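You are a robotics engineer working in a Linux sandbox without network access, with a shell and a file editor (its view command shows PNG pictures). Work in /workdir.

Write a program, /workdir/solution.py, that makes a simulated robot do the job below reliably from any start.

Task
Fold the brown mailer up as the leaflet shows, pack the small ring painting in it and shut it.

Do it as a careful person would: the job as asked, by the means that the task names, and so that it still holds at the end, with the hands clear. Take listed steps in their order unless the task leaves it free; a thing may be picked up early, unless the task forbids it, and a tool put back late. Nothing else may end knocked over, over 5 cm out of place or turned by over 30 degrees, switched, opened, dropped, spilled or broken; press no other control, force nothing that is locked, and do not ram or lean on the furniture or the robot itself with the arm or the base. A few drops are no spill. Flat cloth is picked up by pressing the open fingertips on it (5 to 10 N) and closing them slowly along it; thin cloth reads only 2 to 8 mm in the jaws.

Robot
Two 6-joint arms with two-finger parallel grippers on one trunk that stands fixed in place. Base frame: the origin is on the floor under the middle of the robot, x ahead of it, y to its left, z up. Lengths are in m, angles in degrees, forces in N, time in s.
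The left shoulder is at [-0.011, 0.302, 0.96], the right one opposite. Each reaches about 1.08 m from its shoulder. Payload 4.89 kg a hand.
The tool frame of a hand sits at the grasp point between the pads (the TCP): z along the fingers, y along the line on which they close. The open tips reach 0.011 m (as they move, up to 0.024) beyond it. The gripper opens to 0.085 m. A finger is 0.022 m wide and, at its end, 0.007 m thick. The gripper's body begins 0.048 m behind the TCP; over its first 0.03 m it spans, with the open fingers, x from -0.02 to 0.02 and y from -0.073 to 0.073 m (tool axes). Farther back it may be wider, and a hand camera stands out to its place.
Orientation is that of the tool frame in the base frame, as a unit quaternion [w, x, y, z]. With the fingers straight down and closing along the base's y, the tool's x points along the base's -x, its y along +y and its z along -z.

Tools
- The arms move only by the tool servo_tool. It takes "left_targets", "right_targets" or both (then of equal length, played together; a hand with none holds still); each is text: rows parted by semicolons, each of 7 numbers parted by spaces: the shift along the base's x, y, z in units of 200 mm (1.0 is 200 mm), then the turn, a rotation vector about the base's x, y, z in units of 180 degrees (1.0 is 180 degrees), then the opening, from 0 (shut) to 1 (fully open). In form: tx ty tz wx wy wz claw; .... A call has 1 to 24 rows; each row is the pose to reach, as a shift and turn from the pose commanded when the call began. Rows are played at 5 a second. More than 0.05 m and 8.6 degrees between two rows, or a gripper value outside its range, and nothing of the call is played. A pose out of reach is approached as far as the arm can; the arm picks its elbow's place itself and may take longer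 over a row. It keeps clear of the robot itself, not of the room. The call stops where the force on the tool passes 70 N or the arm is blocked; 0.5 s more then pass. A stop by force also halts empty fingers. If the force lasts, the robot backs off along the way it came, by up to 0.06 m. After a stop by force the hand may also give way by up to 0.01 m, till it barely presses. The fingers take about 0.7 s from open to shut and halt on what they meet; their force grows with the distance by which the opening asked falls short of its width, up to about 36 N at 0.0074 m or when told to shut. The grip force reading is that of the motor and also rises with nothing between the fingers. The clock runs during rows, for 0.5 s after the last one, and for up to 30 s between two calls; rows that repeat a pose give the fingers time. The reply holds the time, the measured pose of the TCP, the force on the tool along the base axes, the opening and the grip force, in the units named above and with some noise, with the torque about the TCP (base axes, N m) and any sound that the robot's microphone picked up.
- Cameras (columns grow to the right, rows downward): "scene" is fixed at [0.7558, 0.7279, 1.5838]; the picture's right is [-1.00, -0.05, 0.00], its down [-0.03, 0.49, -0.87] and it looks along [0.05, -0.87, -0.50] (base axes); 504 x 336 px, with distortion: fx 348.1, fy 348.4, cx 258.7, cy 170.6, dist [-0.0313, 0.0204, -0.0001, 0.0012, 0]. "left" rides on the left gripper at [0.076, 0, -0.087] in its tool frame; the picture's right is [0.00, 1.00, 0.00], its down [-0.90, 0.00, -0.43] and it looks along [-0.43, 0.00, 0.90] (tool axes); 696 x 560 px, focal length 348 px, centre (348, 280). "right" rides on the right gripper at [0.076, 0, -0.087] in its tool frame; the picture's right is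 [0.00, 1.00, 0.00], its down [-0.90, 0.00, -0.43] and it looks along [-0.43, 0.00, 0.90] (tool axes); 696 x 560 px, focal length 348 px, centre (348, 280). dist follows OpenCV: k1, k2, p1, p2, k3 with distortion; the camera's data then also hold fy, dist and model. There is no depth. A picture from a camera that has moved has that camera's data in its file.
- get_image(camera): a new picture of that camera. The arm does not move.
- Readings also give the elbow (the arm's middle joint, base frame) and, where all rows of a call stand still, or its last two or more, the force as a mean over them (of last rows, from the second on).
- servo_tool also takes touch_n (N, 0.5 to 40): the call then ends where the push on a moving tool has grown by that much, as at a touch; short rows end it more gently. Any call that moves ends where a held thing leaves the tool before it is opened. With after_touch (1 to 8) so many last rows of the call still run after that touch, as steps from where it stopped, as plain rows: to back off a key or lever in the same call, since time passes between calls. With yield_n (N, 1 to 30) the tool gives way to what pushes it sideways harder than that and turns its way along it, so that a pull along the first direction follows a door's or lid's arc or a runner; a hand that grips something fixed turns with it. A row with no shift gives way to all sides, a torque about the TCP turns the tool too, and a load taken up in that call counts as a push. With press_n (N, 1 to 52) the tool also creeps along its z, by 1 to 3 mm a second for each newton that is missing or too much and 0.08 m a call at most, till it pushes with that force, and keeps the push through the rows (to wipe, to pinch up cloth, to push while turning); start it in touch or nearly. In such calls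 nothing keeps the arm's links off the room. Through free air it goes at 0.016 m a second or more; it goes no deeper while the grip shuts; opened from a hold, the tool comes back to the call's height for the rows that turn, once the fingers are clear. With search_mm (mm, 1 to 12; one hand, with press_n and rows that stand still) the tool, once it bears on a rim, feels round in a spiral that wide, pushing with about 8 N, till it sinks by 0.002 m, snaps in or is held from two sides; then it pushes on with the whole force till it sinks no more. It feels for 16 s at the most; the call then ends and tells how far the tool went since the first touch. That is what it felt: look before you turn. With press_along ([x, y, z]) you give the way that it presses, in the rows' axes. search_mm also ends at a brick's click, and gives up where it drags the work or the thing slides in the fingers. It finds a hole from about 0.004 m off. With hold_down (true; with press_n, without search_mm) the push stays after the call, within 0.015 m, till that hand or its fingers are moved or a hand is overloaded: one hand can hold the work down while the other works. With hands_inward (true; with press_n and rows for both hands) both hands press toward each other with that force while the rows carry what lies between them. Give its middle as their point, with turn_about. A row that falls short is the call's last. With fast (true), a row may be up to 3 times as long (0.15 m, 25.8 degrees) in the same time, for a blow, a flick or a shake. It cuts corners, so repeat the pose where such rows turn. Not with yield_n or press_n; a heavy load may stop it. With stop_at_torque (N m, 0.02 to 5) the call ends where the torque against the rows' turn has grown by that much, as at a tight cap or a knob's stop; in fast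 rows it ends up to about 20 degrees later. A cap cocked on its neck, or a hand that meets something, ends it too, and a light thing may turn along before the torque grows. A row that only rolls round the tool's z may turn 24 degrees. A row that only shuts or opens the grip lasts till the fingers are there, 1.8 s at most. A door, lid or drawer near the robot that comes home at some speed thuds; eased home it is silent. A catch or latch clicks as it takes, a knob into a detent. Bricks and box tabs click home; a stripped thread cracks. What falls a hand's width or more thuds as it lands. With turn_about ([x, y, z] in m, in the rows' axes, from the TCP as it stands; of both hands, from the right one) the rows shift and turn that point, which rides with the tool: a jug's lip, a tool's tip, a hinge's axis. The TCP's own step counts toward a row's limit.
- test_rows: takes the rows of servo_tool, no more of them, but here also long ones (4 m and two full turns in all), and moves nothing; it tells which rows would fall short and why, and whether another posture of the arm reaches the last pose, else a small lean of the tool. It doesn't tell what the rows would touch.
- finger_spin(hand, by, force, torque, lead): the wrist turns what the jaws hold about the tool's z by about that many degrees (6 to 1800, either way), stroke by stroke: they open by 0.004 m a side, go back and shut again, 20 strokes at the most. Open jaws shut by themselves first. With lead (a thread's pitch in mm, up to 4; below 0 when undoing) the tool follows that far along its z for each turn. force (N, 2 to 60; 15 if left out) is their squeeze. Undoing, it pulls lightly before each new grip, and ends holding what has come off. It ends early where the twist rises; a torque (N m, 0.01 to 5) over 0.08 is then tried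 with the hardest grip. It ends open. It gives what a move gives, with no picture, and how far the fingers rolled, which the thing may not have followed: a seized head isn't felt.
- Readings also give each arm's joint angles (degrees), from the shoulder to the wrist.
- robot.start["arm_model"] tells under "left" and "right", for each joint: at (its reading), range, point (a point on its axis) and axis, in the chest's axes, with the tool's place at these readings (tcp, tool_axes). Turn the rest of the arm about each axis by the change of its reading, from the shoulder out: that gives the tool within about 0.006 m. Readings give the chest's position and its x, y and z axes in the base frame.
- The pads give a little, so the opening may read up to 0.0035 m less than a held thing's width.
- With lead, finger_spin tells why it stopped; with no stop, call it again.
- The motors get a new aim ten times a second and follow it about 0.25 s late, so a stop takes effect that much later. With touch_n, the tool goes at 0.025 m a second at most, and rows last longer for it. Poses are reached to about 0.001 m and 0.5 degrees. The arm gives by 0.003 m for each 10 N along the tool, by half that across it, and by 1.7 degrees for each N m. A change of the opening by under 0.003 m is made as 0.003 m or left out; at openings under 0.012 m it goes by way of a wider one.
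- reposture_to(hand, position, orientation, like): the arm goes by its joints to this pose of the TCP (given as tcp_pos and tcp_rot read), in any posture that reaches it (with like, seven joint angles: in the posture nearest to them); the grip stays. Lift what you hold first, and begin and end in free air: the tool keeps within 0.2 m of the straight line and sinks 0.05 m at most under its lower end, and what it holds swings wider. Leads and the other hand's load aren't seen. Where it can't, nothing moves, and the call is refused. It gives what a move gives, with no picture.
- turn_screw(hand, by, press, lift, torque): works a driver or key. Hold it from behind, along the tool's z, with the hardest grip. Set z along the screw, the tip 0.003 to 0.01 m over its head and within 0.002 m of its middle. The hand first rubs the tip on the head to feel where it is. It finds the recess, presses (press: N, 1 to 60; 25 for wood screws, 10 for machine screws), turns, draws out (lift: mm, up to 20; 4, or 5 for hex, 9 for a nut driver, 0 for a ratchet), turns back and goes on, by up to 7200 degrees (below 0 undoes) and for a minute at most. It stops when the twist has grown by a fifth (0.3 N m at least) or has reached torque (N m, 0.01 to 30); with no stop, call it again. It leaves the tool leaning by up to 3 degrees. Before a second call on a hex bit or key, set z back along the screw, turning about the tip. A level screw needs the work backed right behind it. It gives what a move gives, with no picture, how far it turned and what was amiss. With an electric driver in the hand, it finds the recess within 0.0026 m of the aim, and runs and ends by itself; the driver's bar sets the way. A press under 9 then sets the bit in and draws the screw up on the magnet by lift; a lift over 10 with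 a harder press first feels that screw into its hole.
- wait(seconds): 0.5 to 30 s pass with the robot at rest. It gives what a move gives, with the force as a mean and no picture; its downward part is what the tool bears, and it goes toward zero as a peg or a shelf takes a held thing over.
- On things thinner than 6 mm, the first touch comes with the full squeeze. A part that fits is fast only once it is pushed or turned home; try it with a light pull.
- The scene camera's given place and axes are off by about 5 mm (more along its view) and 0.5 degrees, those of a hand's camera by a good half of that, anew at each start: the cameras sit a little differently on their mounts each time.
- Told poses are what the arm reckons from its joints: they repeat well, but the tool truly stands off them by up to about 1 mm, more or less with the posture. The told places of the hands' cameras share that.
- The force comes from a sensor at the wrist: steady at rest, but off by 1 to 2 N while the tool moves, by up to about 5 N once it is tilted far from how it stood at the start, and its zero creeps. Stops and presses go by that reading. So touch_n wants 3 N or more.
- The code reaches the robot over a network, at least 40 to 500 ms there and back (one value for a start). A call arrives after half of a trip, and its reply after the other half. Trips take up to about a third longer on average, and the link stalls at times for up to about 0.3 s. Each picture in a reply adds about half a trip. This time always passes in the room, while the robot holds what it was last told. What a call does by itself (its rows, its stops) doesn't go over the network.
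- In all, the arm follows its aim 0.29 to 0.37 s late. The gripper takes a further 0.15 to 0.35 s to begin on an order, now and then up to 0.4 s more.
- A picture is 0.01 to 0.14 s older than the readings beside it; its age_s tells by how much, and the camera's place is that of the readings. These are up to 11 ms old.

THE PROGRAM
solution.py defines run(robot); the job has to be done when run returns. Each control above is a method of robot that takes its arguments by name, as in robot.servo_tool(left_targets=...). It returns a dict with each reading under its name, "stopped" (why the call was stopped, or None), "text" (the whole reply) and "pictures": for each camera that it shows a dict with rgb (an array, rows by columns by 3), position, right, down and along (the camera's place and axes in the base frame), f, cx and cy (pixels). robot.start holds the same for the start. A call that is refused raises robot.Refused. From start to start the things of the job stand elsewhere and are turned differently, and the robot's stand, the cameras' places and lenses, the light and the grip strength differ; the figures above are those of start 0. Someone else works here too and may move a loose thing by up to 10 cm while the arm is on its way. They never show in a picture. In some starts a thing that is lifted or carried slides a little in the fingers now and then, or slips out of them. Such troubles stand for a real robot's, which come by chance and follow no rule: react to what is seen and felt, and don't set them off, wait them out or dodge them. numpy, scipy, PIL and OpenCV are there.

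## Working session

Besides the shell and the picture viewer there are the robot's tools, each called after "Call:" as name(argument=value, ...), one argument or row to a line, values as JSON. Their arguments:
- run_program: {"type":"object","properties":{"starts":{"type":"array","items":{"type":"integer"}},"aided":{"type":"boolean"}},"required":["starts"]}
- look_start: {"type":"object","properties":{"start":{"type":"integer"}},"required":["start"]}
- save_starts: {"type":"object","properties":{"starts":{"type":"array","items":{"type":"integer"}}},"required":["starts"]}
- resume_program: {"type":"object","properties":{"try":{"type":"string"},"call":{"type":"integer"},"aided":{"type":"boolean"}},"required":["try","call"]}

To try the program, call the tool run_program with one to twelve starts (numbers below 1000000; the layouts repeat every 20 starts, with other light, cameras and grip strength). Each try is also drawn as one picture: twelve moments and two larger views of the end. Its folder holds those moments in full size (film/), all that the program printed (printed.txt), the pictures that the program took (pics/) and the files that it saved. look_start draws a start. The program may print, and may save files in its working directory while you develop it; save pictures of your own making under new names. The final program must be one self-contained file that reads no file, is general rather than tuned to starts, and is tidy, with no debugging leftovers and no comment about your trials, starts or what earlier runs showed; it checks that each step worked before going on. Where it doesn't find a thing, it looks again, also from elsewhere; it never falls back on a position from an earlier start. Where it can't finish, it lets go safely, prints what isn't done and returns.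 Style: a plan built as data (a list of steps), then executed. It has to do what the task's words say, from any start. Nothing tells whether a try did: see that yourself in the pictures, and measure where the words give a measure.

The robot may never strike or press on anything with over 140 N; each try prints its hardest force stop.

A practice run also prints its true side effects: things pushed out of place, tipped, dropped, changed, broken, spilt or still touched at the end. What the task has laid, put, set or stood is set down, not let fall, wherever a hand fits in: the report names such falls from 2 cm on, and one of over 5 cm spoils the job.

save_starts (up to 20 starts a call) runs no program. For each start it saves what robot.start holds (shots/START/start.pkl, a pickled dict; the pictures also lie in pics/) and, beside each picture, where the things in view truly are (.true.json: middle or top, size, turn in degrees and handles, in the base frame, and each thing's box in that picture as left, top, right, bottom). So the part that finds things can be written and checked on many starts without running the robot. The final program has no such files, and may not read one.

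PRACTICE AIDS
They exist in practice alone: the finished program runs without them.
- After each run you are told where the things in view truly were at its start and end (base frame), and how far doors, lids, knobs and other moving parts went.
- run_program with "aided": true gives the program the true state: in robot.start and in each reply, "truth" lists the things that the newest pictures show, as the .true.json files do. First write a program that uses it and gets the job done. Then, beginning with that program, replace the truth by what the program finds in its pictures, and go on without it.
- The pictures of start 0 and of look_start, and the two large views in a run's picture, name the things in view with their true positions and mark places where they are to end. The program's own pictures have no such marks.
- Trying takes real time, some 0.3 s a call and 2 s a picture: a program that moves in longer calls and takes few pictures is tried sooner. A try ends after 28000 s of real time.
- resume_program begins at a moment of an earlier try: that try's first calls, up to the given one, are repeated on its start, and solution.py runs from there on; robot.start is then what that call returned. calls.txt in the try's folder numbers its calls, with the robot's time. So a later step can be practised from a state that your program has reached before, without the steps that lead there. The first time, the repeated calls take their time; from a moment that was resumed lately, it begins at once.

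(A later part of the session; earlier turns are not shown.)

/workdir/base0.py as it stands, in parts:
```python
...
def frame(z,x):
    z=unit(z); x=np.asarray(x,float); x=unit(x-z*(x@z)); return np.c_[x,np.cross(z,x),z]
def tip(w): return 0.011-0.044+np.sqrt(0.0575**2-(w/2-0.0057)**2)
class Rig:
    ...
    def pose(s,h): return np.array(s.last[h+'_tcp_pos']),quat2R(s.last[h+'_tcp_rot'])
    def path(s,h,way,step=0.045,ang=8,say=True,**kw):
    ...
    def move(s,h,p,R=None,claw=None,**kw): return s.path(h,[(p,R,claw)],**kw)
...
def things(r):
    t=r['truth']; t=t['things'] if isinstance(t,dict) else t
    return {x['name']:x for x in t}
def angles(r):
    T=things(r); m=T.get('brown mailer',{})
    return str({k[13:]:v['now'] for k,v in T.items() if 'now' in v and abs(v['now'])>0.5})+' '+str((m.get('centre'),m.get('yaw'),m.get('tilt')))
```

View /workdir/v/a.png

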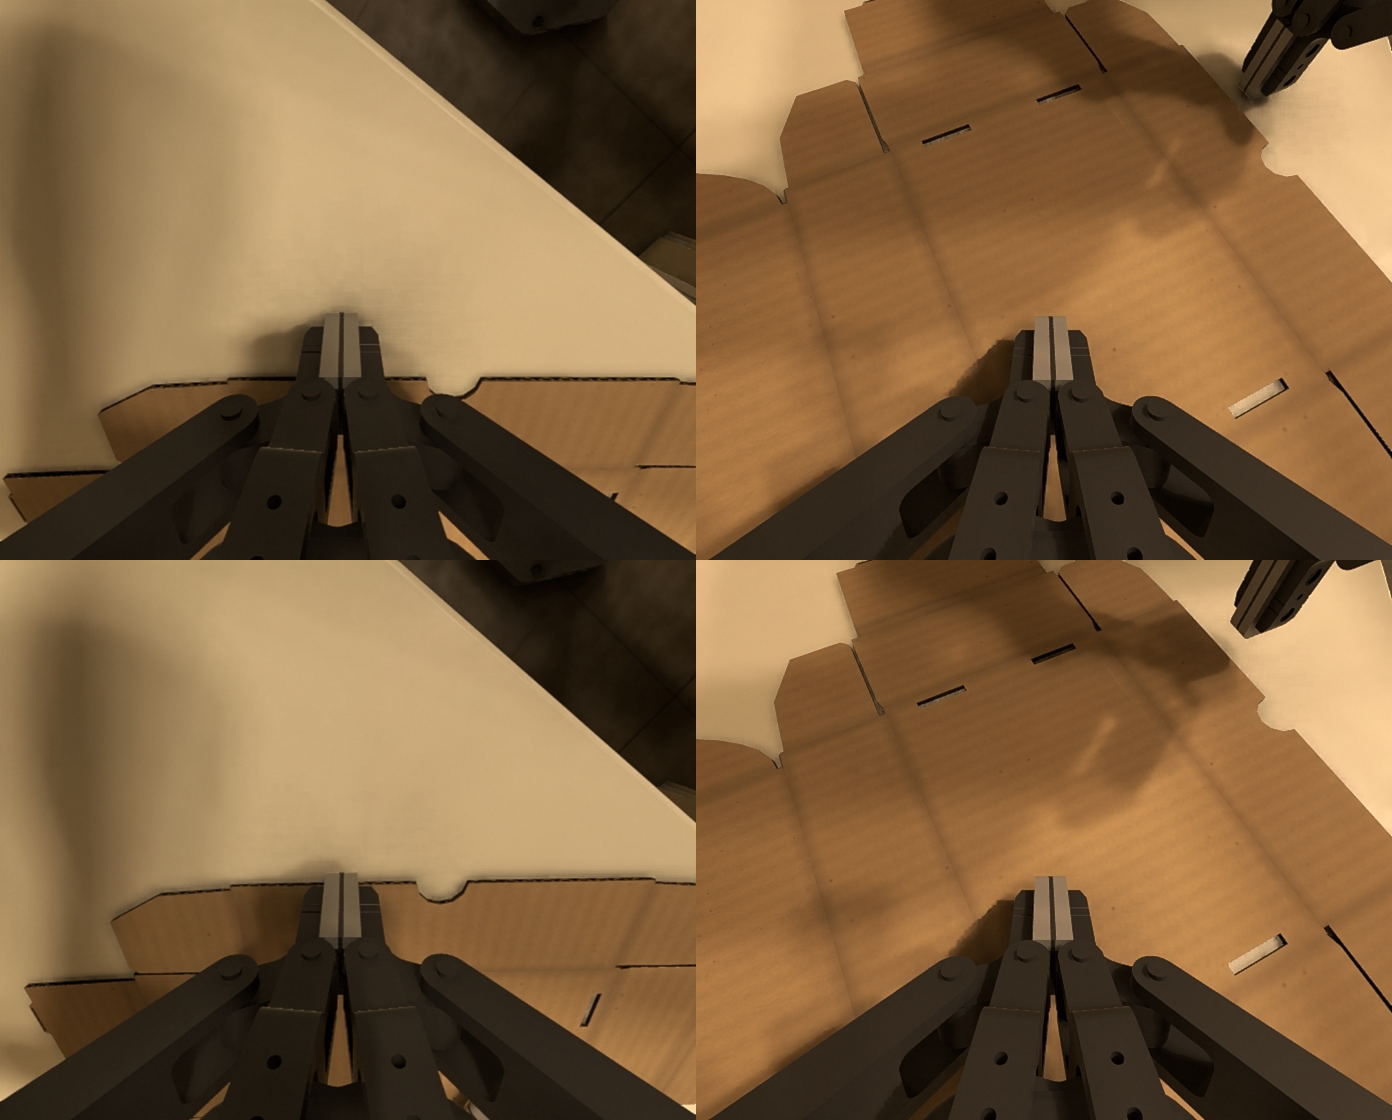

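```bash
cd /workdir; cat base0.py > solution.py; cat >> solution.py <<'EOF'
def run(robot):
    g=Rig(robot)
    T=things(robot.start); m=T['brown mailer']; a=np.radians(m['yaw']); U=np.array([np.cos(a),np.sin(a),0]); V=np.cross(Z,U)
    C=np.array([*m['centre'][:2],0.911])
    B=lambda u,v,z: C+(u*U+v*V+z*Z)/1000
    def rep(r,tag=''):
        F=np.array(r.get('right_mean force',r['right_ft_force'])); p=g.pose('right')[0]-tip(0)*Z-C
        print(tag,'tip',np.round(np.array([p@U,p@V,p[2]])*1000,1),'F',np.round([F@U,F@V,F[2]],2),angles(r),r['stopped'] or '')
    RL=frame(0.7*V-0.3*U-0.7*Z,[0,0,1])
    g.move('left',B(-40,40,80)-RL[:,2]*tip(0),RL,0)
    g.move('left',B(-40,40,16)-RL[:,2]*tip(0),RL,0)
    g.move('left',B(-40,40,0)-RL[:,2]*tip(0),RL,0,touch_n=4)
EOF
cat base0.py > solution.py; cat >> solution.py <<'EOF'
def run(robot):
    g=Rig(robot)
    T=things(robot.start); m=T['brown mailer']; a=np.radians(m['yaw']); U=np.array([np.cos(a),np.sin(a),0]); V=np.cross(Z,U)
    C=np.array([*m['centre'][:2],0.911])
    B=lambda u,v,z: C+(u*U+v*V+z*Z)/1000
    def rep(r,tag=''):
        F=np.array(r.get('right_mean force',r['right_ft_force'])); p=g.pose('right')[0]-tip(0)*Z-C
        print(tag,'tip',np.round(np.array([p@U,p@V,p[2]])*1000,1),'F',np.round([F@U,F@V,F[2]],2),angles(r),r['stopped'] or '')
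    RL=frame([0.1,-0.7,-0.7],[0,0,1])
    g.move('left',B(30,45,80)-RL[:,2]*tip(0),RL,0)
    g.move('left',B(30,45,16)-RL[:,2]*tip(0),RL,0)
    g.move('left',B(30,45,0)-RL[:,2]*tip(0),RL,0,touch_n=4)
    p,R=g.cmd['left']
    g.path('left',[(p,R,0)]*4,press_n=20,press_along=[0,0,-1],hold_down=True)
    RR=frame(-Z,-V)
    g.move('right',B(30,-135,80+24),RR,0)
    g.move('right',B(30,-135,10+24),RR,0)
    g.move('right',B(30,-135,-5+24),RR,0,touch_n=3)
    p,R=g.pose('right'); print('touch z',p[2]-tip(0))
    z=(p[2]-0.911)*1000+0.7
    robot.get_image(camera='right')
    def go(v,dz): rep(g.path('right',[(B(30,v,z+dz),RR,0)]*3,say=False),str((v,dz)))
    for v in (-130,-126,-125,-124): go(v,0)
    for v,dz in ((-124,2),(-123.8,4),(-123.4,7),(-123,10),(-122.2,14),(-121,18)): go(v,dz)
    go(-130,18); go(-130,1)
    for v in (-120,-115,-110,-105,-100,-95,-90): go(v,1)
    for v,dz in ((-92,15),(-85,25),(-78,35),(-72,40),(-90,40),(-65,40),(-55,40),(-90,40),(-45,40),(-35,35),(-90,35)): go(v,dz)
    robot.get_image(camera='left')
EOF
```

```text
(no output)
```

Call:
run_program(
  starts=[9],
  aided=true,
)

```text
start 9: the program ran to its end; ended at 63 s after 39 calls; force stops 0; side effects: art box is still touched; picture: runs/004_start9/film.png
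truly, at the start (base frame, m): brown mailer middle [0.745, -0.001, 0.913], turned -56.0 degrees; small ring painting middle [0.812, 0.344, 0.967], turned -177.0 degrees; brown mailer inside top [0.748, 0.001, 0.914], turned -56.0 degrees; brown mailer left front ear middle [0.608, 0.048, 0.913], turned to -0.0 degrees (shut 90.0, open 0.0); brown mailer front wall middle [0.672, -0.05, 0.913], turned to -0.0 degrees (shut 90.0, open 0.0); brown mailer left inner wall middle [0.646, 0.148, 0.913], turned to 0.0 degrees (shut 90.0, open 0.0); brown mailer right front ear middle [0.738, -0.147, 0.913], turned to -0.0 degrees (shut 90.0, open 0.0); brown mailer left outer wall middle [0.678, 0.098, 0.913], turned to -0.0 degrees (shut 90.0, open 0.0); brown mailer left wall top middle [0.662, 0.123, 0.913], turned to -0.0 degrees (shut 90.0, open 0.0); brown mailer left back ear middle [0.752, 0.144, 0.913], turned to -0.0 degrees (shut 90.0, open 0.0); brown mailer right outer wall middle [0.812, -0.101, 0.913], turned to -0.0 degrees (shut 90.0, open 0.0)
truly, at the end (base frame, m): brown mailer middle [0.77, 0.015, 0.912], turned -55.0 degrees; small ring painting middle [0.812, 0.344, 0.967], turned -177.0 degrees; brown mailer inside top [0.773, 0.017, 0.914], turned -55.0 degrees; brown mailer back wall middle [0.842, 0.065, 0.913], turned to 0.0 degrees (shut 90.0, open 0.0); brown mailer front wall middle [0.698, -0.035, 0.913], turned to 0.3 degrees (shut 90.0, open 0.0); brown mailer right front ear middle [0.765, -0.131, 0.913], turned to 0.0 degrees (shut 90.0, open 0.0); brown mailer right outer wall middle [0.838, -0.083, 0.913], turned to 0.1 degrees (shut 90.0, open 0.0); brown mailer right back ear middle [0.908, -0.032, 0.913], turned to 0.1 degrees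 (shut 90.0, open 0.0); brown mailer left outer wall middle [0.701, 0.114, 0.913], turned to 0.1 degrees (shut 90.0, open 0.0); brown mailer right wall top middle [0.855, -0.108, 0.913], turned to -0.0 degrees (shut 90.0, open 0.0); brown mailer left back ear middle [0.774, 0.161, 0.913], turned to 0.1 degrees (shut 90.0, open 0.0); brown mailer lid middle [0.913, 0.115, 0.913], turned to -0.0 degrees (shut 90.0, open 0.0); brown mailer left front ear middle [0.632, 0.062, 0.913], turned to 0.1 degrees (shut 90.0, open 0.0); brown mailer left wall top middle [0.684, 0.138, 0.913], turned to -0.0 degrees (shut 90.0, open 0.0); brown mailer right inner wall middle [0.872, -0.132, 0.913], turned to -0.0 degrees (shut 90.0, open 0.0); brown mailer right lid wing middle [0.972, 0.032, 0.913], turned to 0.0 degrees (shut 90.0, open 0.0)
truly, parts that move: brown mailer left front ear turns from 90 (shut) to 0 (open) degrees: -0 at the start, -0 to 0.1 on the way, 0.1 at the end; brown mailer front wall turns from 90 (shut) to 0 (open) degrees: -0 at the start, -0 to 3.2 on the way, 0.3 at the end; brown mailer left inner wall turns from 90 (shut) to 0 (open) degrees: 0 at the start, 0 to 0 on the way, 0 at the end; brown mailer right front ear turns from 90 (shut) to 0 (open) degrees: -0 at the start, -0 to -0 on the way, 0 at the end; brown mailer left outer wall turns from 90 (shut) to 0 (open) degrees: -0 at the start, -0 to 0.1 on the way, 0.1 at the end; brown mailer left wall top turns from 90 (shut) to 0 (open) degrees: -0 at the start, -0 to -0 on the way, -0 at the end; brown mailer left back ear turns from 90 (shut) to 0 (open) degrees: -0 at the start, -0 to 0.1 on the way, 0.1 at the end; brown mailer right outer wall turns from 90 (shut) to 0 (open) degrees: -0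 at the start, -0 to 0.1 on the way, 0.1 at the end
(-123.8, 4) tip [  30.7 -124.9    3.6] F [-0.01 -5.59 -0.48] {'front wall': 3.2} ([0.746, -0.002, 0.913], -56.0, 0) 
(-123.4, 7) tip [  30.8 -122.8    7.8] F [ 1.14 -3.6  -0.67] {'front wall': 0.8} ([0.746, -0.001, 0.912], -56.0, 0) 
(-123, 10) tip [  29.9 -122.1   10.3] F [ 0.39 -0.14  0.11] {'front wall': 0.8} ([0.746, -0.001, 0.912], -56.0, 0) 
(-122.2, 14) tip [  30.  -122.    14.1] F [0.37 0.   0.07] {'front wall': 0.8} ([0.746, -0.001, 0.912], -56.0, 0) 
(-121, 18) tip [  30.7 -120.5   18.3] F [ 0.09 -0.1   0.29] {'front wall': 0.8} ([0.746, -0.001, 0.912], -56.0, 0) 
(-130, 18) tip [  30.5 -129.6   18.6] F [0.02 0.23 0.18] {'front wall': 0.8} ([0.746, -0.001, 0.912], -56.0, 0) 
(-130, 1) tip [  30.7 -129.6    1.3] F [0.16 0.23 0.71] {'front wall': 0.8} ([0.746, -0.001, 0.912], -56.0, 0) 
(-120, 1) tip [  30.7 -122.3    1. ] F [ 0.51 -8.78  0.65] {} ([0.748, 0.0, 0.912], -56.0, 0) 
(-115, 1) tip [  30.6 -118.3    1. ] F [  1.35 -13.71   2.3 ] {} ([0.75, 0.002, 0.912], -56.0, 0) 
(-110, 1) tip [  30.6 -114.2    0.9] F [  0.6  -16.77   2.64] {} ([0.754, 0.004, 0.912], -56.0, 0) 
(-105, 1) tip [  30.7 -108.9    1. ] F [  1.43 -15.71   1.73] {} ([0.758, 0.007, 0.912], -55.0, 0) 
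(-100, 1) tip [  30.9 -104.9    0.9] F [  1.45 -18.27   3.02] {} ([0.762, 0.009, 0.912], -55.0, 0) 
(-95, 1) tip [ 30.4 -99.6   0.9] F [  0.52 -16.85   2.25] {} ([0.766, 0.012, 0.912], -55.0, 0) 
(-90, 1) tip [ 30.3 -95.2   0.9] F [  0.94 -18.91   2.8 ] {} ([0.769, 0.015, 0.912], -55.0, 0) 
(-92, 15) tip [ 30.2 -91.3  15.1] F [ 0.07 -0.97  0.17] {} ([0.77, 0.016, 0.912], -55.0, 0) 
(-85, 25) tip [ 30.2 -84.5  25.4] F [-0.15 -0.01  0.19] {} ([0.77, 0.016, 0.912], -55.0, 0) 
(-78, 35) tip [ 29.9 -78.2  35. ] F [ 0.1  -0.17  0.15] {} ([0.77, 0.016, 0.912], -55.0, 0) 
(-72, 40) tip [ 29.8 -71.6  40.2] F [0.12 0.02 0.12] {} ([0.77, 0.016, 0.912], -55.0, 0) 
(-90, 40) tip [ 29.7 -90.   40.5] F [0.09 0.36 0.17] {} ([0.77, 0.016, 0.912], -55.0, 0) 
(-65, 40) tip [ 29.9 -64.6  40. ] F [0.02 0.52 0.35] {} ([0.77, 0.015, 0.912], -55.0, 0) 
(-55, 40) tip [ 29.9 -54.8  40.5] F [0.29 0.13 0.51] {} ([0.77, 0.015, 0.912], -55.0, 0) 
(-90, 40) tip [ 30.  -90.1  40.1] F [0.24 0.15 0.26] {} ([0.77, 0.015, 0.912], -55.0, 0) 
(-45, 40) tip [ 30.1 -44.4  40. ] F [-0.01  0.42  0.71] {} ([0.77, 0.015, 0.912], -55.0, 0) 
(-35, 35) tip [ 29.4 -35.1  35.2] F [-0.02  0.35  0.57] {} ([0.77, 0.015, 0.912], -55.0, 0) 
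(-90, 35) tip [ 29.8 -89.7  35. ] F [ 0.04 -0.12  0.2 ] {} ([0.77, 0.015, 0.912], -55.0, 0)
```

```bash
cd /workdir; head -14 runs/004_start9/printed.txt | cut -c1-200; cat base0.py > solution.py; cat >> solution.py <<'EOF'
def run(robot):
    g=Rig(robot)
    T=things(robot.start); m=T['brown mailer']; a=np.radians(m['yaw']); U=np.array([np.cos(a),np.sin(a),0]); V=np.cross(Z,U)
    C=np.array([*m['centre'][:2],0.911])
    B=lambda u,v,z: C+(u*U+v*V+z*Z)/1000
    def rep(r,tag=''):
        F=np.array(r.get('right_mean force',r['right_ft_force'])); p=g.pose('right')[0]-tip(0)*Z-C
        print(tag,'tip',np.round(np.array([p@U,p@V,p[2]])*1000,1),'F',np.round([F@U,F@V,F[2]],2),angles(r),(r['stopped'] or '')[:30])
    RL=frame([0.1,-0.7,-0.7],[0,0,1])
    g.move('left',B(30,45,80)-RL[:,2]*tip(0),RL,0,say=False)
    g.move('left',B(30,45,16)-RL[:,2]*tip(0),RL,0,say=False)
    g.move('left',B(30,45,0)-RL[:,2]*tip(0),RL,0,touch_n=4,say=False)
    p,R=g.cmd['left']
    g.path('left',[(p,R,0)]*4,press_n=30,press_along=[0,0,-1],hold_down=True,say=False)
    RR=frame(-Z,-V)
    g.move('right',B(30,-135,80+24),RR,0,say=False)
    g.move('right',B(30,-135,10+24),RR,0,say=False)
    g.move('right',B(30,-135,-5+24),RR,0,touch_n=3,say=False)
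    p,R=g.pose('right'); print('touch z',p[2]-tip(0))
    z=(p[2]-0.911)*1000+0.2
    robot.get_image(camera='right')
    def go(*pts,n=2): rep(g.path('right',[(B(30,v,z+dz),RR,0) for v,dz in pts+pts[-1:]*n],say=False),str(pts[-1]))
    def arc(th,r=49.5): return (-61.5-11-r*np.cos(np.radians(th)),r*np.sin(np.radians(th)))
    go((-130,0)); go(arc(0))
    go(*[arc(t) for t in (5,12,20,30)])
    go((-140,26))
    go((-140,0.5))
    go((-120,0.5)); go((-112,0.5)); go((-105,3))
    go((-140,3))
    for v,dz in ((-100,15),(-92,25),(-140,25),(-85,30),(-140,30),(-78,35),(-72,40),(-140,40),(-65,40),(-55,40),(-120,40),(-45,40),(-35,35),(-120,35)): go((v,dz))
    robot.get_image(camera='left')
EOF
```

```text
left err [-0.4 -0.  -0.6] 0.2 F [-0.1, 0.0, 1.8] None t 3.7 [7.8, 40.0, 0.0, 70.1, 125.3, 46.7, 112.0] 
left err [-0.5  0.2  0.3] 0.2 F [-0.1, 0.2, 2.4] None t 5.0 [7.8, 43.5, 0.0, 73.9, 133.0, 46.7, 112.0] 
left err [-0.3  0.4 10.3] 0.1 F [1.0, -0.4, 2.9] stopped in row 1 (left hand): the force on the tool changed by as much as was asked; the commanded pose now lies on the row's line, as far along as the
left err [-0.2  0.3 -0.6] 0.7 F [-5.3, 1.1, 20.3] None t 8.4 [7.7, 44.1, 0.0, 74.4, 134.3, 46.2, 111.9] 
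right err [-0.5  0.1  0.2] 0.2 F [0.3, -0.3, 0.4] None t 10.6 [16.9, 24.5, 0.0, 78.8, 103.1, 90.1, -17.0] 
right err [-0.5 -0.6  0.9] 0.2 F [-0.1, -0.4, 0.1] None t 12.0 [16.9, 27.3, 0.0, 85.2, 112.5, 90.2, -17.0] 
right err [-1.1 -0.2  5.2] 0.2 F [0.0, -0.6, 0.6] stopped in row 1 (right hand): the force on the tool changed by as much as was asked; the commanded pose now lies on the row's line, as far along as t
touch z 0.9109832192447006
(-130, 0) tip [  30.7 -129.7    0.5] F [ 0.09 -0.22  0.25] {} ([0.745, -0.001, 0.912], -56.0, 0) 
(-126, 0) tip [  30.4 -125.7    0.4] F [ 0.21 -0.19  0.64] {} ([0.745, -0.002, 0.912], -56.0, 0) 
(-125, 0) tip [  30.5 -125.5    0.6] F [-0.38 -2.51  0.67] {} ([0.745, -0.002, 0.913], -56.0, 0) 
(-124, 0) tip [  30.5 -125.4    0.6] F [-0.04 -6.48  2.51] {} ([0.745, -0.002, 0.913], -56.0, 0) 
(-124, 2) tip [  30.6 -125.2    1.2] F [ 0.29 -5.73  0.  ] {'front wall': 0.9} ([0.746, -0.002, 0.913], -56.0, 0) 
(-123.8, 4) tip [  30.7 -124.9    3.6] F [-0.01 -5.59 -0.48] {'front wall': 3.2} ([0.746, -0.002, 0.913], -56.0, 0) 
```

Call:
run_program(
  starts=[9],
  aided=true,
)

```text
start 9: the program ran to its end; ended at 56 s after 32 calls; force stops 0; side effects: art box is still touched; picture: runs/005_start9/film.png
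truly, at the start (base frame, m): brown mailer middle [0.745, -0.001, 0.913], turned -56.0 degrees; small ring painting middle [0.812, 0.344, 0.967], turned -177.0 degrees; brown mailer inside top [0.748, 0.001, 0.914], turned -56.0 degrees; brown mailer left front ear middle [0.608, 0.048, 0.913], turned to -0.0 degrees (shut 90.0, open 0.0); brown mailer front wall middle [0.672, -0.05, 0.913], turned to -0.0 degrees (shut 90.0, open 0.0); brown mailer left inner wall middle [0.646, 0.148, 0.913], turned to 0.0 degrees (shut 90.0, open 0.0); brown mailer right front ear middle [0.738, -0.147, 0.913], turned to -0.0 degrees (shut 90.0, open 0.0); brown mailer left outer wall middle [0.678, 0.098, 0.913], turned to -0.0 degrees (shut 90.0, open 0.0); brown mailer left wall top middle [0.662, 0.123, 0.913], turned to -0.0 degrees (shut 90.0, open 0.0); brown mailer left back ear middle [0.752, 0.144, 0.913], turned to -0.0 degrees (shut 90.0, open 0.0); brown mailer right outer wall middle [0.812, -0.101, 0.913], turned to -0.0 degrees (shut 90.0, open 0.0)
truly, at the end (base frame, m): brown mailer middle [0.755, 0.006, 0.912], turned -55.0 degrees; small ring painting middle [0.812, 0.344, 0.967], turned -177.0 degrees; brown mailer inside top [0.758, 0.008, 0.914], turned -55.0 degrees; brown mailer back wall middle [0.827, 0.056, 0.913], turned to 0.0 degrees (shut 90.0, open 0.0); brown mailer front wall middle [0.683, -0.044, 0.916], turned to 7.1 degrees (shut 90.0, open 0.0); brown mailer right front ear middle [0.75, -0.14, 0.916], turned to 0.0 degrees (shut 90.0, open 0.0); brown mailer right back ear middle [0.892, -0.041, 0.913], turned to 0.1 degrees (shut 90.0, open 0.0); brown mailer right outer wall middle [0.823, -0.093, 0.913], turned to 0.4 degrees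 (shut 90.0, open 0.0); brown mailer lid middle [0.898, 0.105, 0.913], turned to -0.0 degrees (shut 90.0, open 0.0); brown mailer left back ear middle [0.759, 0.151, 0.913], turned to 0.1 degrees (shut 90.0, open 0.0); brown mailer left outer wall middle [0.686, 0.104, 0.913], turned to 0.2 degrees (shut 90.0, open 0.0); brown mailer right wall top middle [0.84, -0.118, 0.913], turned to 0.0 degrees (shut 90.0, open 0.0); brown mailer right lid wing middle [0.957, 0.022, 0.913], turned to 0.0 degrees (shut 90.0, open 0.0); brown mailer left front ear middle [0.617, 0.053, 0.916], turned to 0.0 degrees (shut 90.0, open 0.0); brown mailer left wall top middle [0.669, 0.129, 0.913], turned to -0.0 degrees (shut 90.0, open 0.0); brown mailer right inner wall middle [0.856, -0.142, 0.913], turned to -0.0 degrees (shut 90.0, open 0.0)
truly, parts that move: brown mailer left front ear turns from 90 (shut) to 0 (open) degrees: -0 at the start, -0 to -0 on the way, 0 at the end; brown mailer front wall turns from 90 (shut) to 0 (open) degrees: -0 at the start, -0 to 25.4 on the way, 7.1 at the end; brown mailer left inner wall turns from 90 (shut) to 0 (open) degrees: 0 at the start, 0 to 0 on the way, 0 at the end; brown mailer right front ear turns from 90 (shut) to 0 (open) degrees: -0 at the start, -0 to -0 on the way, 0 at the end; brown mailer left outer wall turns from 90 (shut) to 0 (open) degrees: -0 at the start, -0 to 0.5 on the way, 0.2 at the end; brown mailer left wall top turns from 90 (shut) to 0 (open) degrees: -0 at the start, -0 to -0 on the way, -0 at the end; brown mailer left back ear turns from 90 (shut) to 0 (open) degrees: -0 at the start, -0 to 0.1 on the way, 0.1 at the end; brown mailer right outer wall turns from 90 (shut) to 0 (open) degrees: -0 at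 the start, -0 to 0.6 on the way, 0.4 at the end
36825748732971), np.float64(24.749999999999996)) tip [  30.7 -118.2   23.1] F [  1.23 -13.4   -0.39] {'front wall': 25.4, 'right outer wall': 0.6} ([0.747, 0.0, 0.913], -56.0, 0) 
(-140, 26) tip [  30.3 -139.8   25.2] F [ 0.19 -0.01  0.06] {'front wall': 6.5, 'right outer wall': 0.6} ([0.747, 0.0, 0.912], -56.0, 0) 
(-140, 0.5) tip [  30.2 -139.9   -0.1] F [0.15 0.32 0.16] {'front wall': 6.5, 'right outer wall': 0.6} ([0.747, 0.0, 0.912], -56.0, 0) 
(-120, 0.5) tip [  30.5 -122.5   -0.2] F [ 0.21 -8.06  3.04] {'front wall': 5.9, 'right outer wall': 0.6} ([0.747, 0.0, 0.912], -56.0, 0) 
(-112, 0.5) tip [  30.9 -117.5   -0.1] F [  1.11 -22.21   5.63] {'front wall': 5.8} ([0.751, 0.003, 0.912], -56.0, 0) 
(-105, 3) tip [  30.5 -111.3    1.2] F [  1.77 -23.92   2.55] {'front wall': 6.7} ([0.755, 0.006, 0.912], -55.0, 0) 
(-140, 3) tip [  29.9 -139.6    2. ] F [ 0.15 -0.27  0.25] {'front wall': 7.1} ([0.755, 0.006, 0.912], -55.0, 0) 
(-100, 15) tip [ 30.  -99.8  13.7] F [-0.03  0.39  0.31] {'front wall': 7.1} ([0.755, 0.006, 0.912], -55.0, 0) 
(-92, 25) tip [ 29.9 -91.7  24.3] F [ 0.1  -0.09  0.49] {'front wall': 7.1} ([0.755, 0.006, 0.912], -55.0, 0) 
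(-140, 25) tip [  29.4 -139.4   24. ] F [0.4  0.06 0.2 ] {'front wall': 7.1} ([0.755, 0.006, 0.912], -55.0, 0) 
(-85, 30) tip [ 30.  -84.8  28.9] F [0.25 0.18 0.34] {'front wall': 7.1} ([0.755, 0.006, 0.912], -55.0, 0) 
(-140, 30) tip [  29.9 -139.3   28.8] F [ 0.25 -0.06  0.38] {'front wall': 7.1} ([0.755, 0.006, 0.912], -55.0, 0) 
(-78, 35) tip [ 29.8 -76.9  34.1] F [0.09 0.75 0.11] {'front wall': 7.1} ([0.755, 0.006, 0.912], -55.0, 0) 
(-72, 40) tip [ 29.6 -71.5  38.9] F [ 0.19  0.11 -0.09] {'front wall': 7.1} ([0.755, 0.006, 0.912], -55.0, 0) 
(-140, 40) tip [  29.5 -138.8   38.6] F [ 0.28 -0.33  0.52] {'front wall': 7.1} ([0.755, 0.006, 0.912], -55.0, 0) 
(-65, 40) tip [ 30.3 -64.6  39.4] F [0.33 0.28 0.29] {'front wall': 7.1} ([0.755, 0.006, 0.912], -55.0, 0) 
(-55, 40) tip [ 30.5 -55.2  39.3] F [-0.27  0.06  0.35] {'front wall': 7.1} ([0.755, 0.006, 0.912], -55.0, 0) 
(-120, 40) tip [  30.3 -120.    40. ] F [ 0.24 -0.41  0.14] {'front wall': 7.1} ([0.755, 0.006, 0.912], -55.0, 0) 
(-45, 40) tip [ 30.1 -44.8  39.6] F [0.04 0.41 0.64] {'front wall': 7.1} ([0.755, 0.006, 0.912], -55.0, 0) 
(-35, 35) tip [ 30.3 -35.   34.2] F [0.13 0.2  0.44] {'front wall': 7.1} ([0.755, 0.006, 0.912], -55.0, 0) 
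(-120, 35) tip [  30.3 -119.7   34.6] F [ 0.22 -0.33 -0.14] {'front wall': 7.1} ([0.755, 0.006, 0.912], -55.0, 0)
```

```bash
cd /workdir; cat runs/005_start9/calls.txt | head -16; cat base0.py > solution.py; cat >> solution.py <<'EOF'
def run(robot):
    g=Rig(robot)
    a=np.radians(-55.8); U=np.array([np.cos(a),np.sin(a),0]); V=np.cross(Z,U)
    C=np.array([0.747,0.0,0.911])
    B=lambda u,v,z: C+(u*U+v*V+z*Z)/1000
    def rep(r,tag=''):
        F=np.array(r.get('right_mean force',r['right_ft_force'])); p=g.pose('right')[0]-tip(0)*Z-C
        print(tag,'tip',np.round(np.array([p@U,p@V,p[2]])*1000,1),'F',np.round([F@U,F@V,F[2]],2),angles(r),(r['stopped'] or '')[:30])
    RR=frame(-Z,-V); z=24.4
    robot.get_image(camera='right')
    def go(*pts,n=2): rep(g.path('right',[(B(30,v,z+dz),RR,0) for v,dz in pts+pts[-1:]*n],say=False),str(np.round(pts[-1],1)))
    def arc(th,r=50.5): return (-61.5-11-r*np.cos(np.radians(th)),r*np.sin(np.radians(th))-6)
    go(arc(7))
    go(*[arc(t) for t in (12,20,30,40)])
    go((-100,25))
    for v,dz in ((-140,25),(-140,15),(-100,22),(-90,25),(-140,25),(-110,22),(-80,30),(-73,35),(-140,35),(-110,22),(-73,35),(-60,40),(-140,40),(-110,22),(-73,35),(-45,40),(-35,35),(-120,35)): go((v,dz))
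    print(angles(robot.wait(seconds=10)))
    robot.get_image(camera='left')
EOF
```

```text
1 3.7 s servo_tool
2 5.1 s servo_tool
3 6.6 s servo_tool
4 8.4 s servo_tool
5 10.7 s servo_tool
6 12.1 s servo_tool
7 13.9 s servo_tool
8 14.2 s get_image
9 16.8 s servo_tool
10 18.4 s servo_tool
11 20.6 s servo_tool
12 22.2 s servo_tool
13 23.7 s servo_tool
14 25.3 s servo_tool
15 26.9 s servo_tool
16 28.5 s servo_tool
```

Call:
resume_program(
  try="005_start9",
  call=13,
  aided=true,
)

```text
start 9: the program ran to its end; ended at 71 s after 24 calls; force stops 0; side effects: art box is still touched; picture: runs/006_start9/film.png
truly, at the start (base frame, m): brown mailer middle [0.745, -0.001, 0.913], turned -56.0 degrees; small ring painting middle [0.812, 0.344, 0.967], turned -177.0 degrees; brown mailer inside top [0.748, 0.001, 0.914], turned -56.0 degrees; brown mailer left front ear middle [0.608, 0.048, 0.913], turned to -0.0 degrees (shut 90.0, open 0.0); brown mailer front wall middle [0.672, -0.05, 0.913], turned to -0.0 degrees (shut 90.0, open 0.0); brown mailer left inner wall middle [0.646, 0.148, 0.913], turned to 0.0 degrees (shut 90.0, open 0.0); brown mailer right front ear middle [0.738, -0.147, 0.913], turned to -0.0 degrees (shut 90.0, open 0.0); brown mailer left outer wall middle [0.678, 0.098, 0.913], turned to -0.0 degrees (shut 90.0, open 0.0); brown mailer left wall top middle [0.662, 0.123, 0.913], turned to -0.0 degrees (shut 90.0, open 0.0); brown mailer left back ear middle [0.752, 0.144, 0.913], turned to -0.0 degrees (shut 90.0, open 0.0); brown mailer right outer wall middle [0.812, -0.101, 0.913], turned to -0.0 degrees (shut 90.0, open 0.0)
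truly, at the end (base frame, m): brown mailer middle [0.749, 0.001, 0.912], turned -56.0 degrees; small ring painting middle [0.812, 0.344, 0.967], turned -177.0 degrees; brown mailer inside top [0.752, 0.003, 0.914], turned -56.0 degrees; brown mailer back wall middle [0.822, 0.051, 0.913], turned to 0.0 degrees (shut 90.0, open 0.0); brown mailer front wall middle [0.691, -0.039, 0.937], turned to 70.7 degrees (shut 90.0, open 0.0); brown mailer right front ear middle [0.757, -0.135, 0.936], turned to -1.1 degrees (shut 90.0, open 0.0); brown mailer right back ear middle [0.887, -0.047, 0.913], turned to 0.1 degrees (shut 90.0, open 0.0); brown mailer right outer wall middle [0.816, -0.098, 0.913], turned to 0.2 degrees (shut 90.0, open 0.0); brown mailer lid middle [0.893, 0.099, 0.913], turned to -0.1 degrees (shut 90.0, open 0.0); brown mailer left back ear middle [0.755, 0.147, 0.913], turned to 0.1 degrees (shut 90.0, open 0.0); brown mailer left outer wall middle [0.681, 0.1, 0.913], turned to 0.2 degrees (shut 90.0, open 0.0); brown mailer right wall top middle [0.833, -0.123, 0.913], turned to -0.0 degrees (shut 90.0, open 0.0); brown mailer right lid wing middle [0.952, 0.016, 0.913], turned to 0.0 degrees (shut 90.0, open 0.0); brown mailer left front ear middle [0.625, 0.058, 0.936], turned to -1.1 degrees (shut 90.0, open 0.0); brown mailer left wall top middle [0.665, 0.125, 0.913], turned to -0.0 degrees (shut 90.0, open 0.0); brown mailer right inner wall middle [0.85, -0.147, 0.913], turned to -0.0 degrees (shut 90.0, open 0.0)
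truly, parts that move: brown mailer left front ear turns from 90 (shut) to 0 (open) degrees: -0 at the start, -3.1 to -0 on the way, -1.1 at the end; brown mailer front wall turns from 90 (shut) to 0 (open) degrees: -0 at the start, -0 to 136.1 on the way, 70.7 at the end; brown mailer left inner wall turns from 90 (shut) to 0 (open) degrees: 0 at the start, 0 to 0 on the way, 0 at the end; brown mailer right front ear turns from 90 (shut) to 0 (open) degrees: -0 at the start, -3.1 to -0 on the way, -1.1 at the end; brown mailer left outer wall turns from 90 (shut) to 0 (open) degrees: -0 at the start, -0 to 0.5 on the way, 0.2 at the end; brown mailer left wall top turns from 90 (shut) to 0 (open) degrees: -0 at the start, -0 to -0 on the way, -0 at the end; brown mailer left back ear turns from 90 (shut) to 0 (open) degrees: -0 at the start, -0 to 0.1 on the way, 0.1 at the end; brown mailer right outer wall turns from 90 (shut) to 0 (open) degrees: -0 at the start, -0 to 0.6 on the way, 0.2 at the end
 outer wall': 0.6} ([0.747, 0.0, 0.912], -56.0, 0) 
[-100   25] tip [  29.7 -101.7   26.2] F [ 0.5  -8.85  4.87] {'front wall': 57.9, 'right outer wall': 0.6} ([0.747, 0.0, 0.912], -56.0, 0) 
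[-140   25] tip [  29.8 -139.4   25.1] F [ 0.13 -0.18  0.5 ] {'front wall': 26.7, 'right outer wall': 0.6} ([0.747, 0.0, 0.912], -56.0, 0) 
[-140   15] tip [  30.  -140.1   15.1] F [0.08 0.09 0.24] {'front wall': 26.7, 'right outer wall': 0.6} ([0.747, 0.0, 0.912], -56.0, 0) 
[-100   22] tip [  30.6 -100.9   23.4] F [ 0.31 -8.69  5.19] {'front wall': 55.3} ([0.749, 0.001, 0.912], -56.0, 0) 
[-90  25] tip [ 29.9 -91.   26. ] F [ 0.1  -5.79  3.11] {'front wall': 67.7} ([0.749, 0.001, 0.912], -56.0, 0) 
[-140   25] tip [  29.7 -139.7   24.7] F [ 0.32 -0.38  0.14] {'front wall': 32.6} ([0.749, 0.001, 0.912], -56.0, 0) 
[-110   22] tip [  29.7 -110.5   22.6] F [ 0.2  -4.84  3.09] {'front wall': 41.1} ([0.749, 0.001, 0.912], -56.0, 0) 
[-80  30] tip [ 29.6 -80.7  30.4] F [ 0.53 -4.34  2.55] {'front wall': 79.8} ([0.749, 0.001, 0.912], -56.0, 0) 
[-73  35] tip [ 29.6 -73.8  33.5] F [ 0.11 -3.23 -1.52] {'front wall': 87.0} ([0.749, 0.001, 0.913], -56.0, 0) 
[-140   35] tip [  29.6 -140.2   35. ] F [ 0.05 -0.47  0.23] {'front wall': 43.8} ([0.749, 0.001, 0.912], -56.0, 0) 
[-110   22] tip [  29.8 -109.6   21.7] F [0.2  0.47 0.44] {'front wall': 43.8} ([0.749, 0.001, 0.912], -56.0, 0) 
[-73  35] tip [ 29.5 -73.6  34. ] F [-0.6  -2.79  0.74] {'front wall': 87.8} ([0.749, 0.001, 0.913], -56.0, 0) 
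[-60  40] tip [ 29.2 -60.9  39.1] F [-0.25 -4.94 -1.  ] {'front wall': 105.5} ([0.749, 0.001, 0.913], -56.0, 0) 
[-140   40] tip [  30.2 -139.6   40.2] F [ 0.19 -0.45  0.32] {'front wall': 53.0} ([0.749, 0.001, 0.912], -56.0, 0) 
[-110   22] tip [  29.5 -109.8   21.6] F [0.1  0.39 0.53] {'front wall': 53.0} ([0.749, 0.001, 0.912], -56.0, 0) 
[-73  35] tip [ 29.3 -73.1  34.8] F [ 0.24 -2.01 -0.13] {'front wall': 88.5} ([0.749, 0.001, 0.913], -56.0, 0) 
[-45  40] tip [ 29.9 -45.6  40.1] F [-0.23 -4.11  0.22] {'front wall': 123.9} ([0.749, 0.001, 0.912], -56.0, 0) 
[-35  35] tip [ 30.4 -36.2  35.9] F [ 0.   -5.51  2.04] {'front wall': 136.1, 'right front ear': -3.1, 'left front ear': -3.1} ([0.749, 0.001, 0.912], -56.0, 0) 
[-120   35] tip [  29.6 -119.8   34.7] F [ 0.15 -0.45  0.13] {'front wall': 70.7, 'right front ear': -1.1, 'left front ear': -1.1} ([0.749, 0.001, 0.912], -56.0, 0) 
{'front wall': 70.7, 'right front ear': -1.1, 'left front ear': -1.1} ([0.749, 0.001, 0.912], -56.0, 0)
```

```bash
cd /workdir; tail -5 runs/006_start9/calls.txt; cat base0.py > solution.py; cat >> solution.py <<'EOF'
def run(robot):
    g=Rig(robot)
    a=np.radians(-55.8); U=np.array([np.cos(a),np.sin(a),0]); V=np.cross(Z,U)
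    C=np.array([0.749,0.001,0.911])
    B=lambda u,v,z: C+(u*U+v*V+z*Z)/1000
    def rep(r,tag=''):
        F=np.array(r.get('right_mean force',r['right_ft_force'])); p=g.pose('right')[0]-tip(0)*Z-C
        print(tag,'tip',np.round(np.array([p@U,p@V,p[2]])*1000,1),'F',np.round([F@U,F@V,F[2]],2),angles(r),(r['stopped'] or '')[:80])
    RR=frame(-Z,-V); z=24.4
    robot.get_image(camera='right')
    def go(*pts,n=2): rep(g.path('right',[(B(50,v,z+dz),RR,0) for v,dz in pts+pts[-1:]*n],say=False),str(np.round(pts[-1],1)))
    out=lambda: go((-40,30),(-75,38),(-110,35))
    go((-75,35),(-38,35)); print(angles(robot.wait(seconds=15))); out()
    go((-75,35),(-38,35),(-33,22)); out()
    go((-75,35),(-38,35),(-33,22),(-33,12)); go((-33,8)); go((-33,6)); robot.get_image(camera='left'); out()
    go((-75,35),(-38,35),(-33,22),(-33,12),(-33,6)); go((-33,4));  print(angles(robot.wait(seconds=15)));out()
    # bend back
    go((-110,70),(-35,70),(-35,35)); go((-75,35)); go((-35,35)); go((-95,35)); go((-35,35))
    robot.get_image(camera='left')
EOF
```

```text
33 55.8 s servo_tool
34 57.4 s servo_tool
35 59.2 s servo_tool
36 70.0 s wait
37 70.3 s get_image
```

Call:
resume_program(
  try="006_start9",
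  call=35,
  aided=true,
)

```text
start 9: the program ran to its end; ended at 122 s after 21 calls; force stops 0; side effects: art box is still touched; picture: runs/007_start9/film.png
truly, at the start (base frame, m): brown mailer middle [0.745, -0.001, 0.913], turned -56.0 degrees; small ring painting middle [0.812, 0.344, 0.967], turned -177.0 degrees; brown mailer inside top [0.748, 0.001, 0.914], turned -56.0 degrees; brown mailer left front ear middle [0.608, 0.048, 0.913], turned to -0.0 degrees (shut 90.0, open 0.0); brown mailer front wall middle [0.672, -0.05, 0.913], turned to -0.0 degrees (shut 90.0, open 0.0); brown mailer left inner wall middle [0.646, 0.148, 0.913], turned to 0.0 degrees (shut 90.0, open 0.0); brown mailer right front ear middle [0.738, -0.147, 0.913], turned to -0.0 degrees (shut 90.0, open 0.0); brown mailer left outer wall middle [0.678, 0.098, 0.913], turned to -0.0 degrees (shut 90.0, open 0.0); brown mailer left wall top middle [0.662, 0.123, 0.913], turned to -0.0 degrees (shut 90.0, open 0.0); brown mailer left back ear middle [0.752, 0.144, 0.913], turned to -0.0 degrees (shut 90.0, open 0.0); brown mailer right outer wall middle [0.812, -0.101, 0.913], turned to -0.0 degrees (shut 90.0, open 0.0)
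truly, at the end (base frame, m): brown mailer middle [0.743, -0.004, 0.912], turned -56.0 degrees; small ring painting middle [0.812, 0.344, 0.967], turned -177.0 degrees; brown mailer inside top [0.746, -0.002, 0.914], turned -56.0 degrees; brown mailer back wall middle [0.816, 0.046, 0.912], turned to 0.0 degrees (shut 90.0, open 0.0); brown mailer front wall middle [0.686, -0.043, 0.937], turned to 71.9 degrees (shut 90.0, open 0.0); brown mailer right front ear middle [0.746, -0.143, 0.934], turned to -15.4 degrees (shut 90.0, open 0.0); brown mailer right outer wall middle [0.811, -0.103, 0.913], turned to 1.0 degrees (shut 90.0, open 0.0); brown mailer right back ear middle [0.881, -0.052, 0.913], turned to 0.5 degrees (shut 90.0, open 0.0); brown mailer right wall top middle [0.828, -0.128, 0.913], turned to -0.0 degrees (shut 90.0, open 0.0); brown mailer lid middle [0.887, 0.094, 0.913], turned to 0.0 degrees (shut 90.0, open 0.0); brown mailer left back ear middle [0.749, 0.142, 0.913], turned to 0.1 degrees (shut 90.0, open 0.0); brown mailer right inner wall middle [0.844, -0.152, 0.914], turned to -0.0 degrees (shut 90.0, open 0.0); brown mailer left outer wall middle [0.675, 0.095, 0.913], turned to 0.9 degrees (shut 90.0, open 0.0); brown mailer right lid wing middle [0.946, 0.012, 0.913], turned to 0.0 degrees (shut 90.0, open 0.0); brown mailer left wall top middle [0.659, 0.12, 0.913], turned to -0.0 degrees (shut 90.0, open 0.0); brown mailer left front ear middle [0.615, 0.049, 0.934], turned to -15.4 degrees (shut 90.0, open 0.0)
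truly, parts that move: brown mailer left front ear turns from 90 (shut) to 0 (open) degrees: -0 at the start, -78.9 to -0 on the way, -15.4 at the end; brown mailer front wall turns from 90 (shut) to 0 (open) degrees: -0 at the start, -0 to 161.1 on the way, 71.9 at the end; brown mailer left inner wall turns from 90 (shut) to 0 (open) degrees: 0 at the start, 0 to 0 on the way, 0 at the end; brown mailer right front ear turns from 90 (shut) to 0 (open) degrees: -0 at the start, -78.9 to -0 on the way, -15.4 at the end; brown mailer left outer wall turns from 90 (shut) to 0 (open) degrees: -0 at the start, -0 to 0.9 on the way, 0.9 at the end; brown mailer left wall top turns from 90 (shut) to 0 (open) degrees: -0 at the start, -0 to -0 on the way, -0 at the end; brown mailer left back ear turns from 90 (shut) to 0 (open) degrees: -0 at the start, -0 to 0.1 on the way, 0.1 at the end; brown mailer right outer wall turns from 90 (shut) to 0 (open) degrees: -0 at the start, -0 to 1.3 on the way, 1 at the end
ear': -26.3, 'left front ear': -26.3} ([0.749, 0.001, 0.912], -56.0, 0) 
[-110   35] tip [  49.9 -110.3   35.8] F [ 0.23 -0.3   0.43] {'front wall': 83.5, 'right front ear': -9.5, 'left front ear': -9.5} ([0.749, 0.001, 0.912], -56.0, 0) 
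[-33  12] tip [ 50.6 -33.2  20.7] F [  0.71 -12.86  19.3 ] {'right front ear': -54.7, 'front wall': 154.6, 'left front ear': -54.7} ([0.749, 0.001, 0.912], -56.0, 0) 
[-33   8] tip [ 50.5 -31.8  16.7] F [ 0.81 -3.97 14.73] {'right front ear': -75.2, 'front wall': 160.1, 'left front ear': -75.2} ([0.749, 0.001, 0.912], -56.0, 0) 
[-33   6] tip [ 50.5 -31.7  16.3] F [ 0.24 -2.5  18.3 ] {'right front ear': -77.3, 'front wall': 160.6, 'left front ear': -77.3} ([0.749, 0.001, 0.912], -56.0, 0) 
[-110   35] tip [  50.  -110.3   35.9] F [ 0.46 -0.23 -0.04] {'right front ear': -40.5, 'front wall': 93.5, 'left front ear': -40.5} ([0.749, 0.001, 0.912], -56.0, 0) 
[-33   6] tip [ 50.2 -31.3  16.9] F [ 0.6  -0.68 17.49] {'right front ear': -77.3, 'front wall': 160.5, 'left front ear': -77.3} ([0.749, 0.001, 0.912], -56.0, 0) 
[-33   4] tip [ 50.1 -31.2  16.4] F [ 0.38 -2.35 21.85] {'right front ear': -78.9, 'front wall': 161.1, 'left front ear': -78.9} ([0.749, 0.001, 0.912], -56.0, 0) 
{'right front ear': -78.9, 'front wall': 161.1, 'left front ear': -78.9} ([0.749, 0.001, 0.912], -56.0, 0)
[-110   35] tip [  49.5 -110.3   35.3] F [ 0.13 -0.06  0.16] {'right front ear': -45.4, 'front wall': 96.6, 'left front ear': -45.4} ([0.749, 0.001, 0.912], -56.0, 0) 
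[-35  35] tip [ 49.6 -34.9  35.5] F [0.46 0.73 0.23] {'front wall': 96.6, 'right front ear': -45.4, 'left front ear': -45.4} ([0.749, 0.001, 0.912], -56.0, 0) 
[-75  35] tip [ 50.9 -69.9  45.2] F [ 2.74 17.06 12.3 ] {'back wall': 5.8, 'front wall': 57.4, 'right front ear': -43.3, 'right outer wall': 1.3, 'left front ear': -43.9} ([0.746, -0.002, 0.919], -56.0, 6) 
[-35  35] tip [ 50.2 -35.2  35.9] F [0.16 0.45 0.24] {'front wall': 84.5, 'right front ear': -38.4, 'right outer wall': 0.9, 'left outer wall': 0.9, 'left front ear': -38.4} ([0.745, -0.002, 0.912], -56.0, 0) 
[-95  35] tip [ 49.6 -94.9  36. ] F [0.74 2.64 1.34] {'front wall': 41.8, 'right front ear': -3.9, 'right outer wall': 1.0, 'left outer wall': 0.9, 'left front ear': -3.9} ([0.743, -0.004, 0.912], -56.0, 0) 
[-35  35] tip [ 49.8 -35.4  35.5] F [0.27 0.58 0.34] {'front wall': 71.9, 'right front ear': -15.3, 'right outer wall': 1.0, 'left outer wall': 0.9, 'left front ear': -15.3} ([0.743, -0.004, 0.912], -56.0, 0)
```

```bash
cd /workdir; head -5 runs/007_start9/printed.txt;  python3 -c "
import cv2,numpy as np,glob
f=sorted(glob.glob('runs/007_start9/pics/*left.png'))[-2:]
print(f)
ims=[cv2.imread(x) for x in f]
cv2.imwrite('v/a.png',np.hstack(ims))
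"
```

```text
[-38  35] tip [ 50.6 -38.4  36. ] F [ 0.51 -4.48  1.93] {'front wall': 135.7, 'right front ear': -2.5, 'left front ear': -2.5} ([0.749, 0.001, 0.912], -56.0, 0) 
{'front wall': 135.6, 'right front ear': -2.5, 'left front ear': -2.5} ([0.749, 0.001, 0.912], -56.0, 0)
[-110   35] tip [  50.3 -109.8   35.6] F [ 0.18 -0.2   0.07] {'front wall': 80.4, 'right front ear': -1.2, 'left front ear': -1.2} ([0.749, 0.001, 0.912], -56.0, 0) 
[-33  22] tip [ 50.8 -36.6  26. ] F [  0.61 -18.14   9.92] {'front wall': 146.5, 'right front ear': -26.3, 'left front ear': -26.3} ([0.749, 0.001, 0.912], -56.0, 0) 
[-110   35] tip [  49.9 -110.3   35.8] F [ 0.23 -0.3   0.43] {'front wall': 83.5, 'right front ear': -9.5, 'left front ear': -9.5} ([0.749, 0.001, 0.912], -56.0, 0) 
['runs/007_start9/pics/061_left.png', 'runs/007_start9/pics/075_left.png']
```

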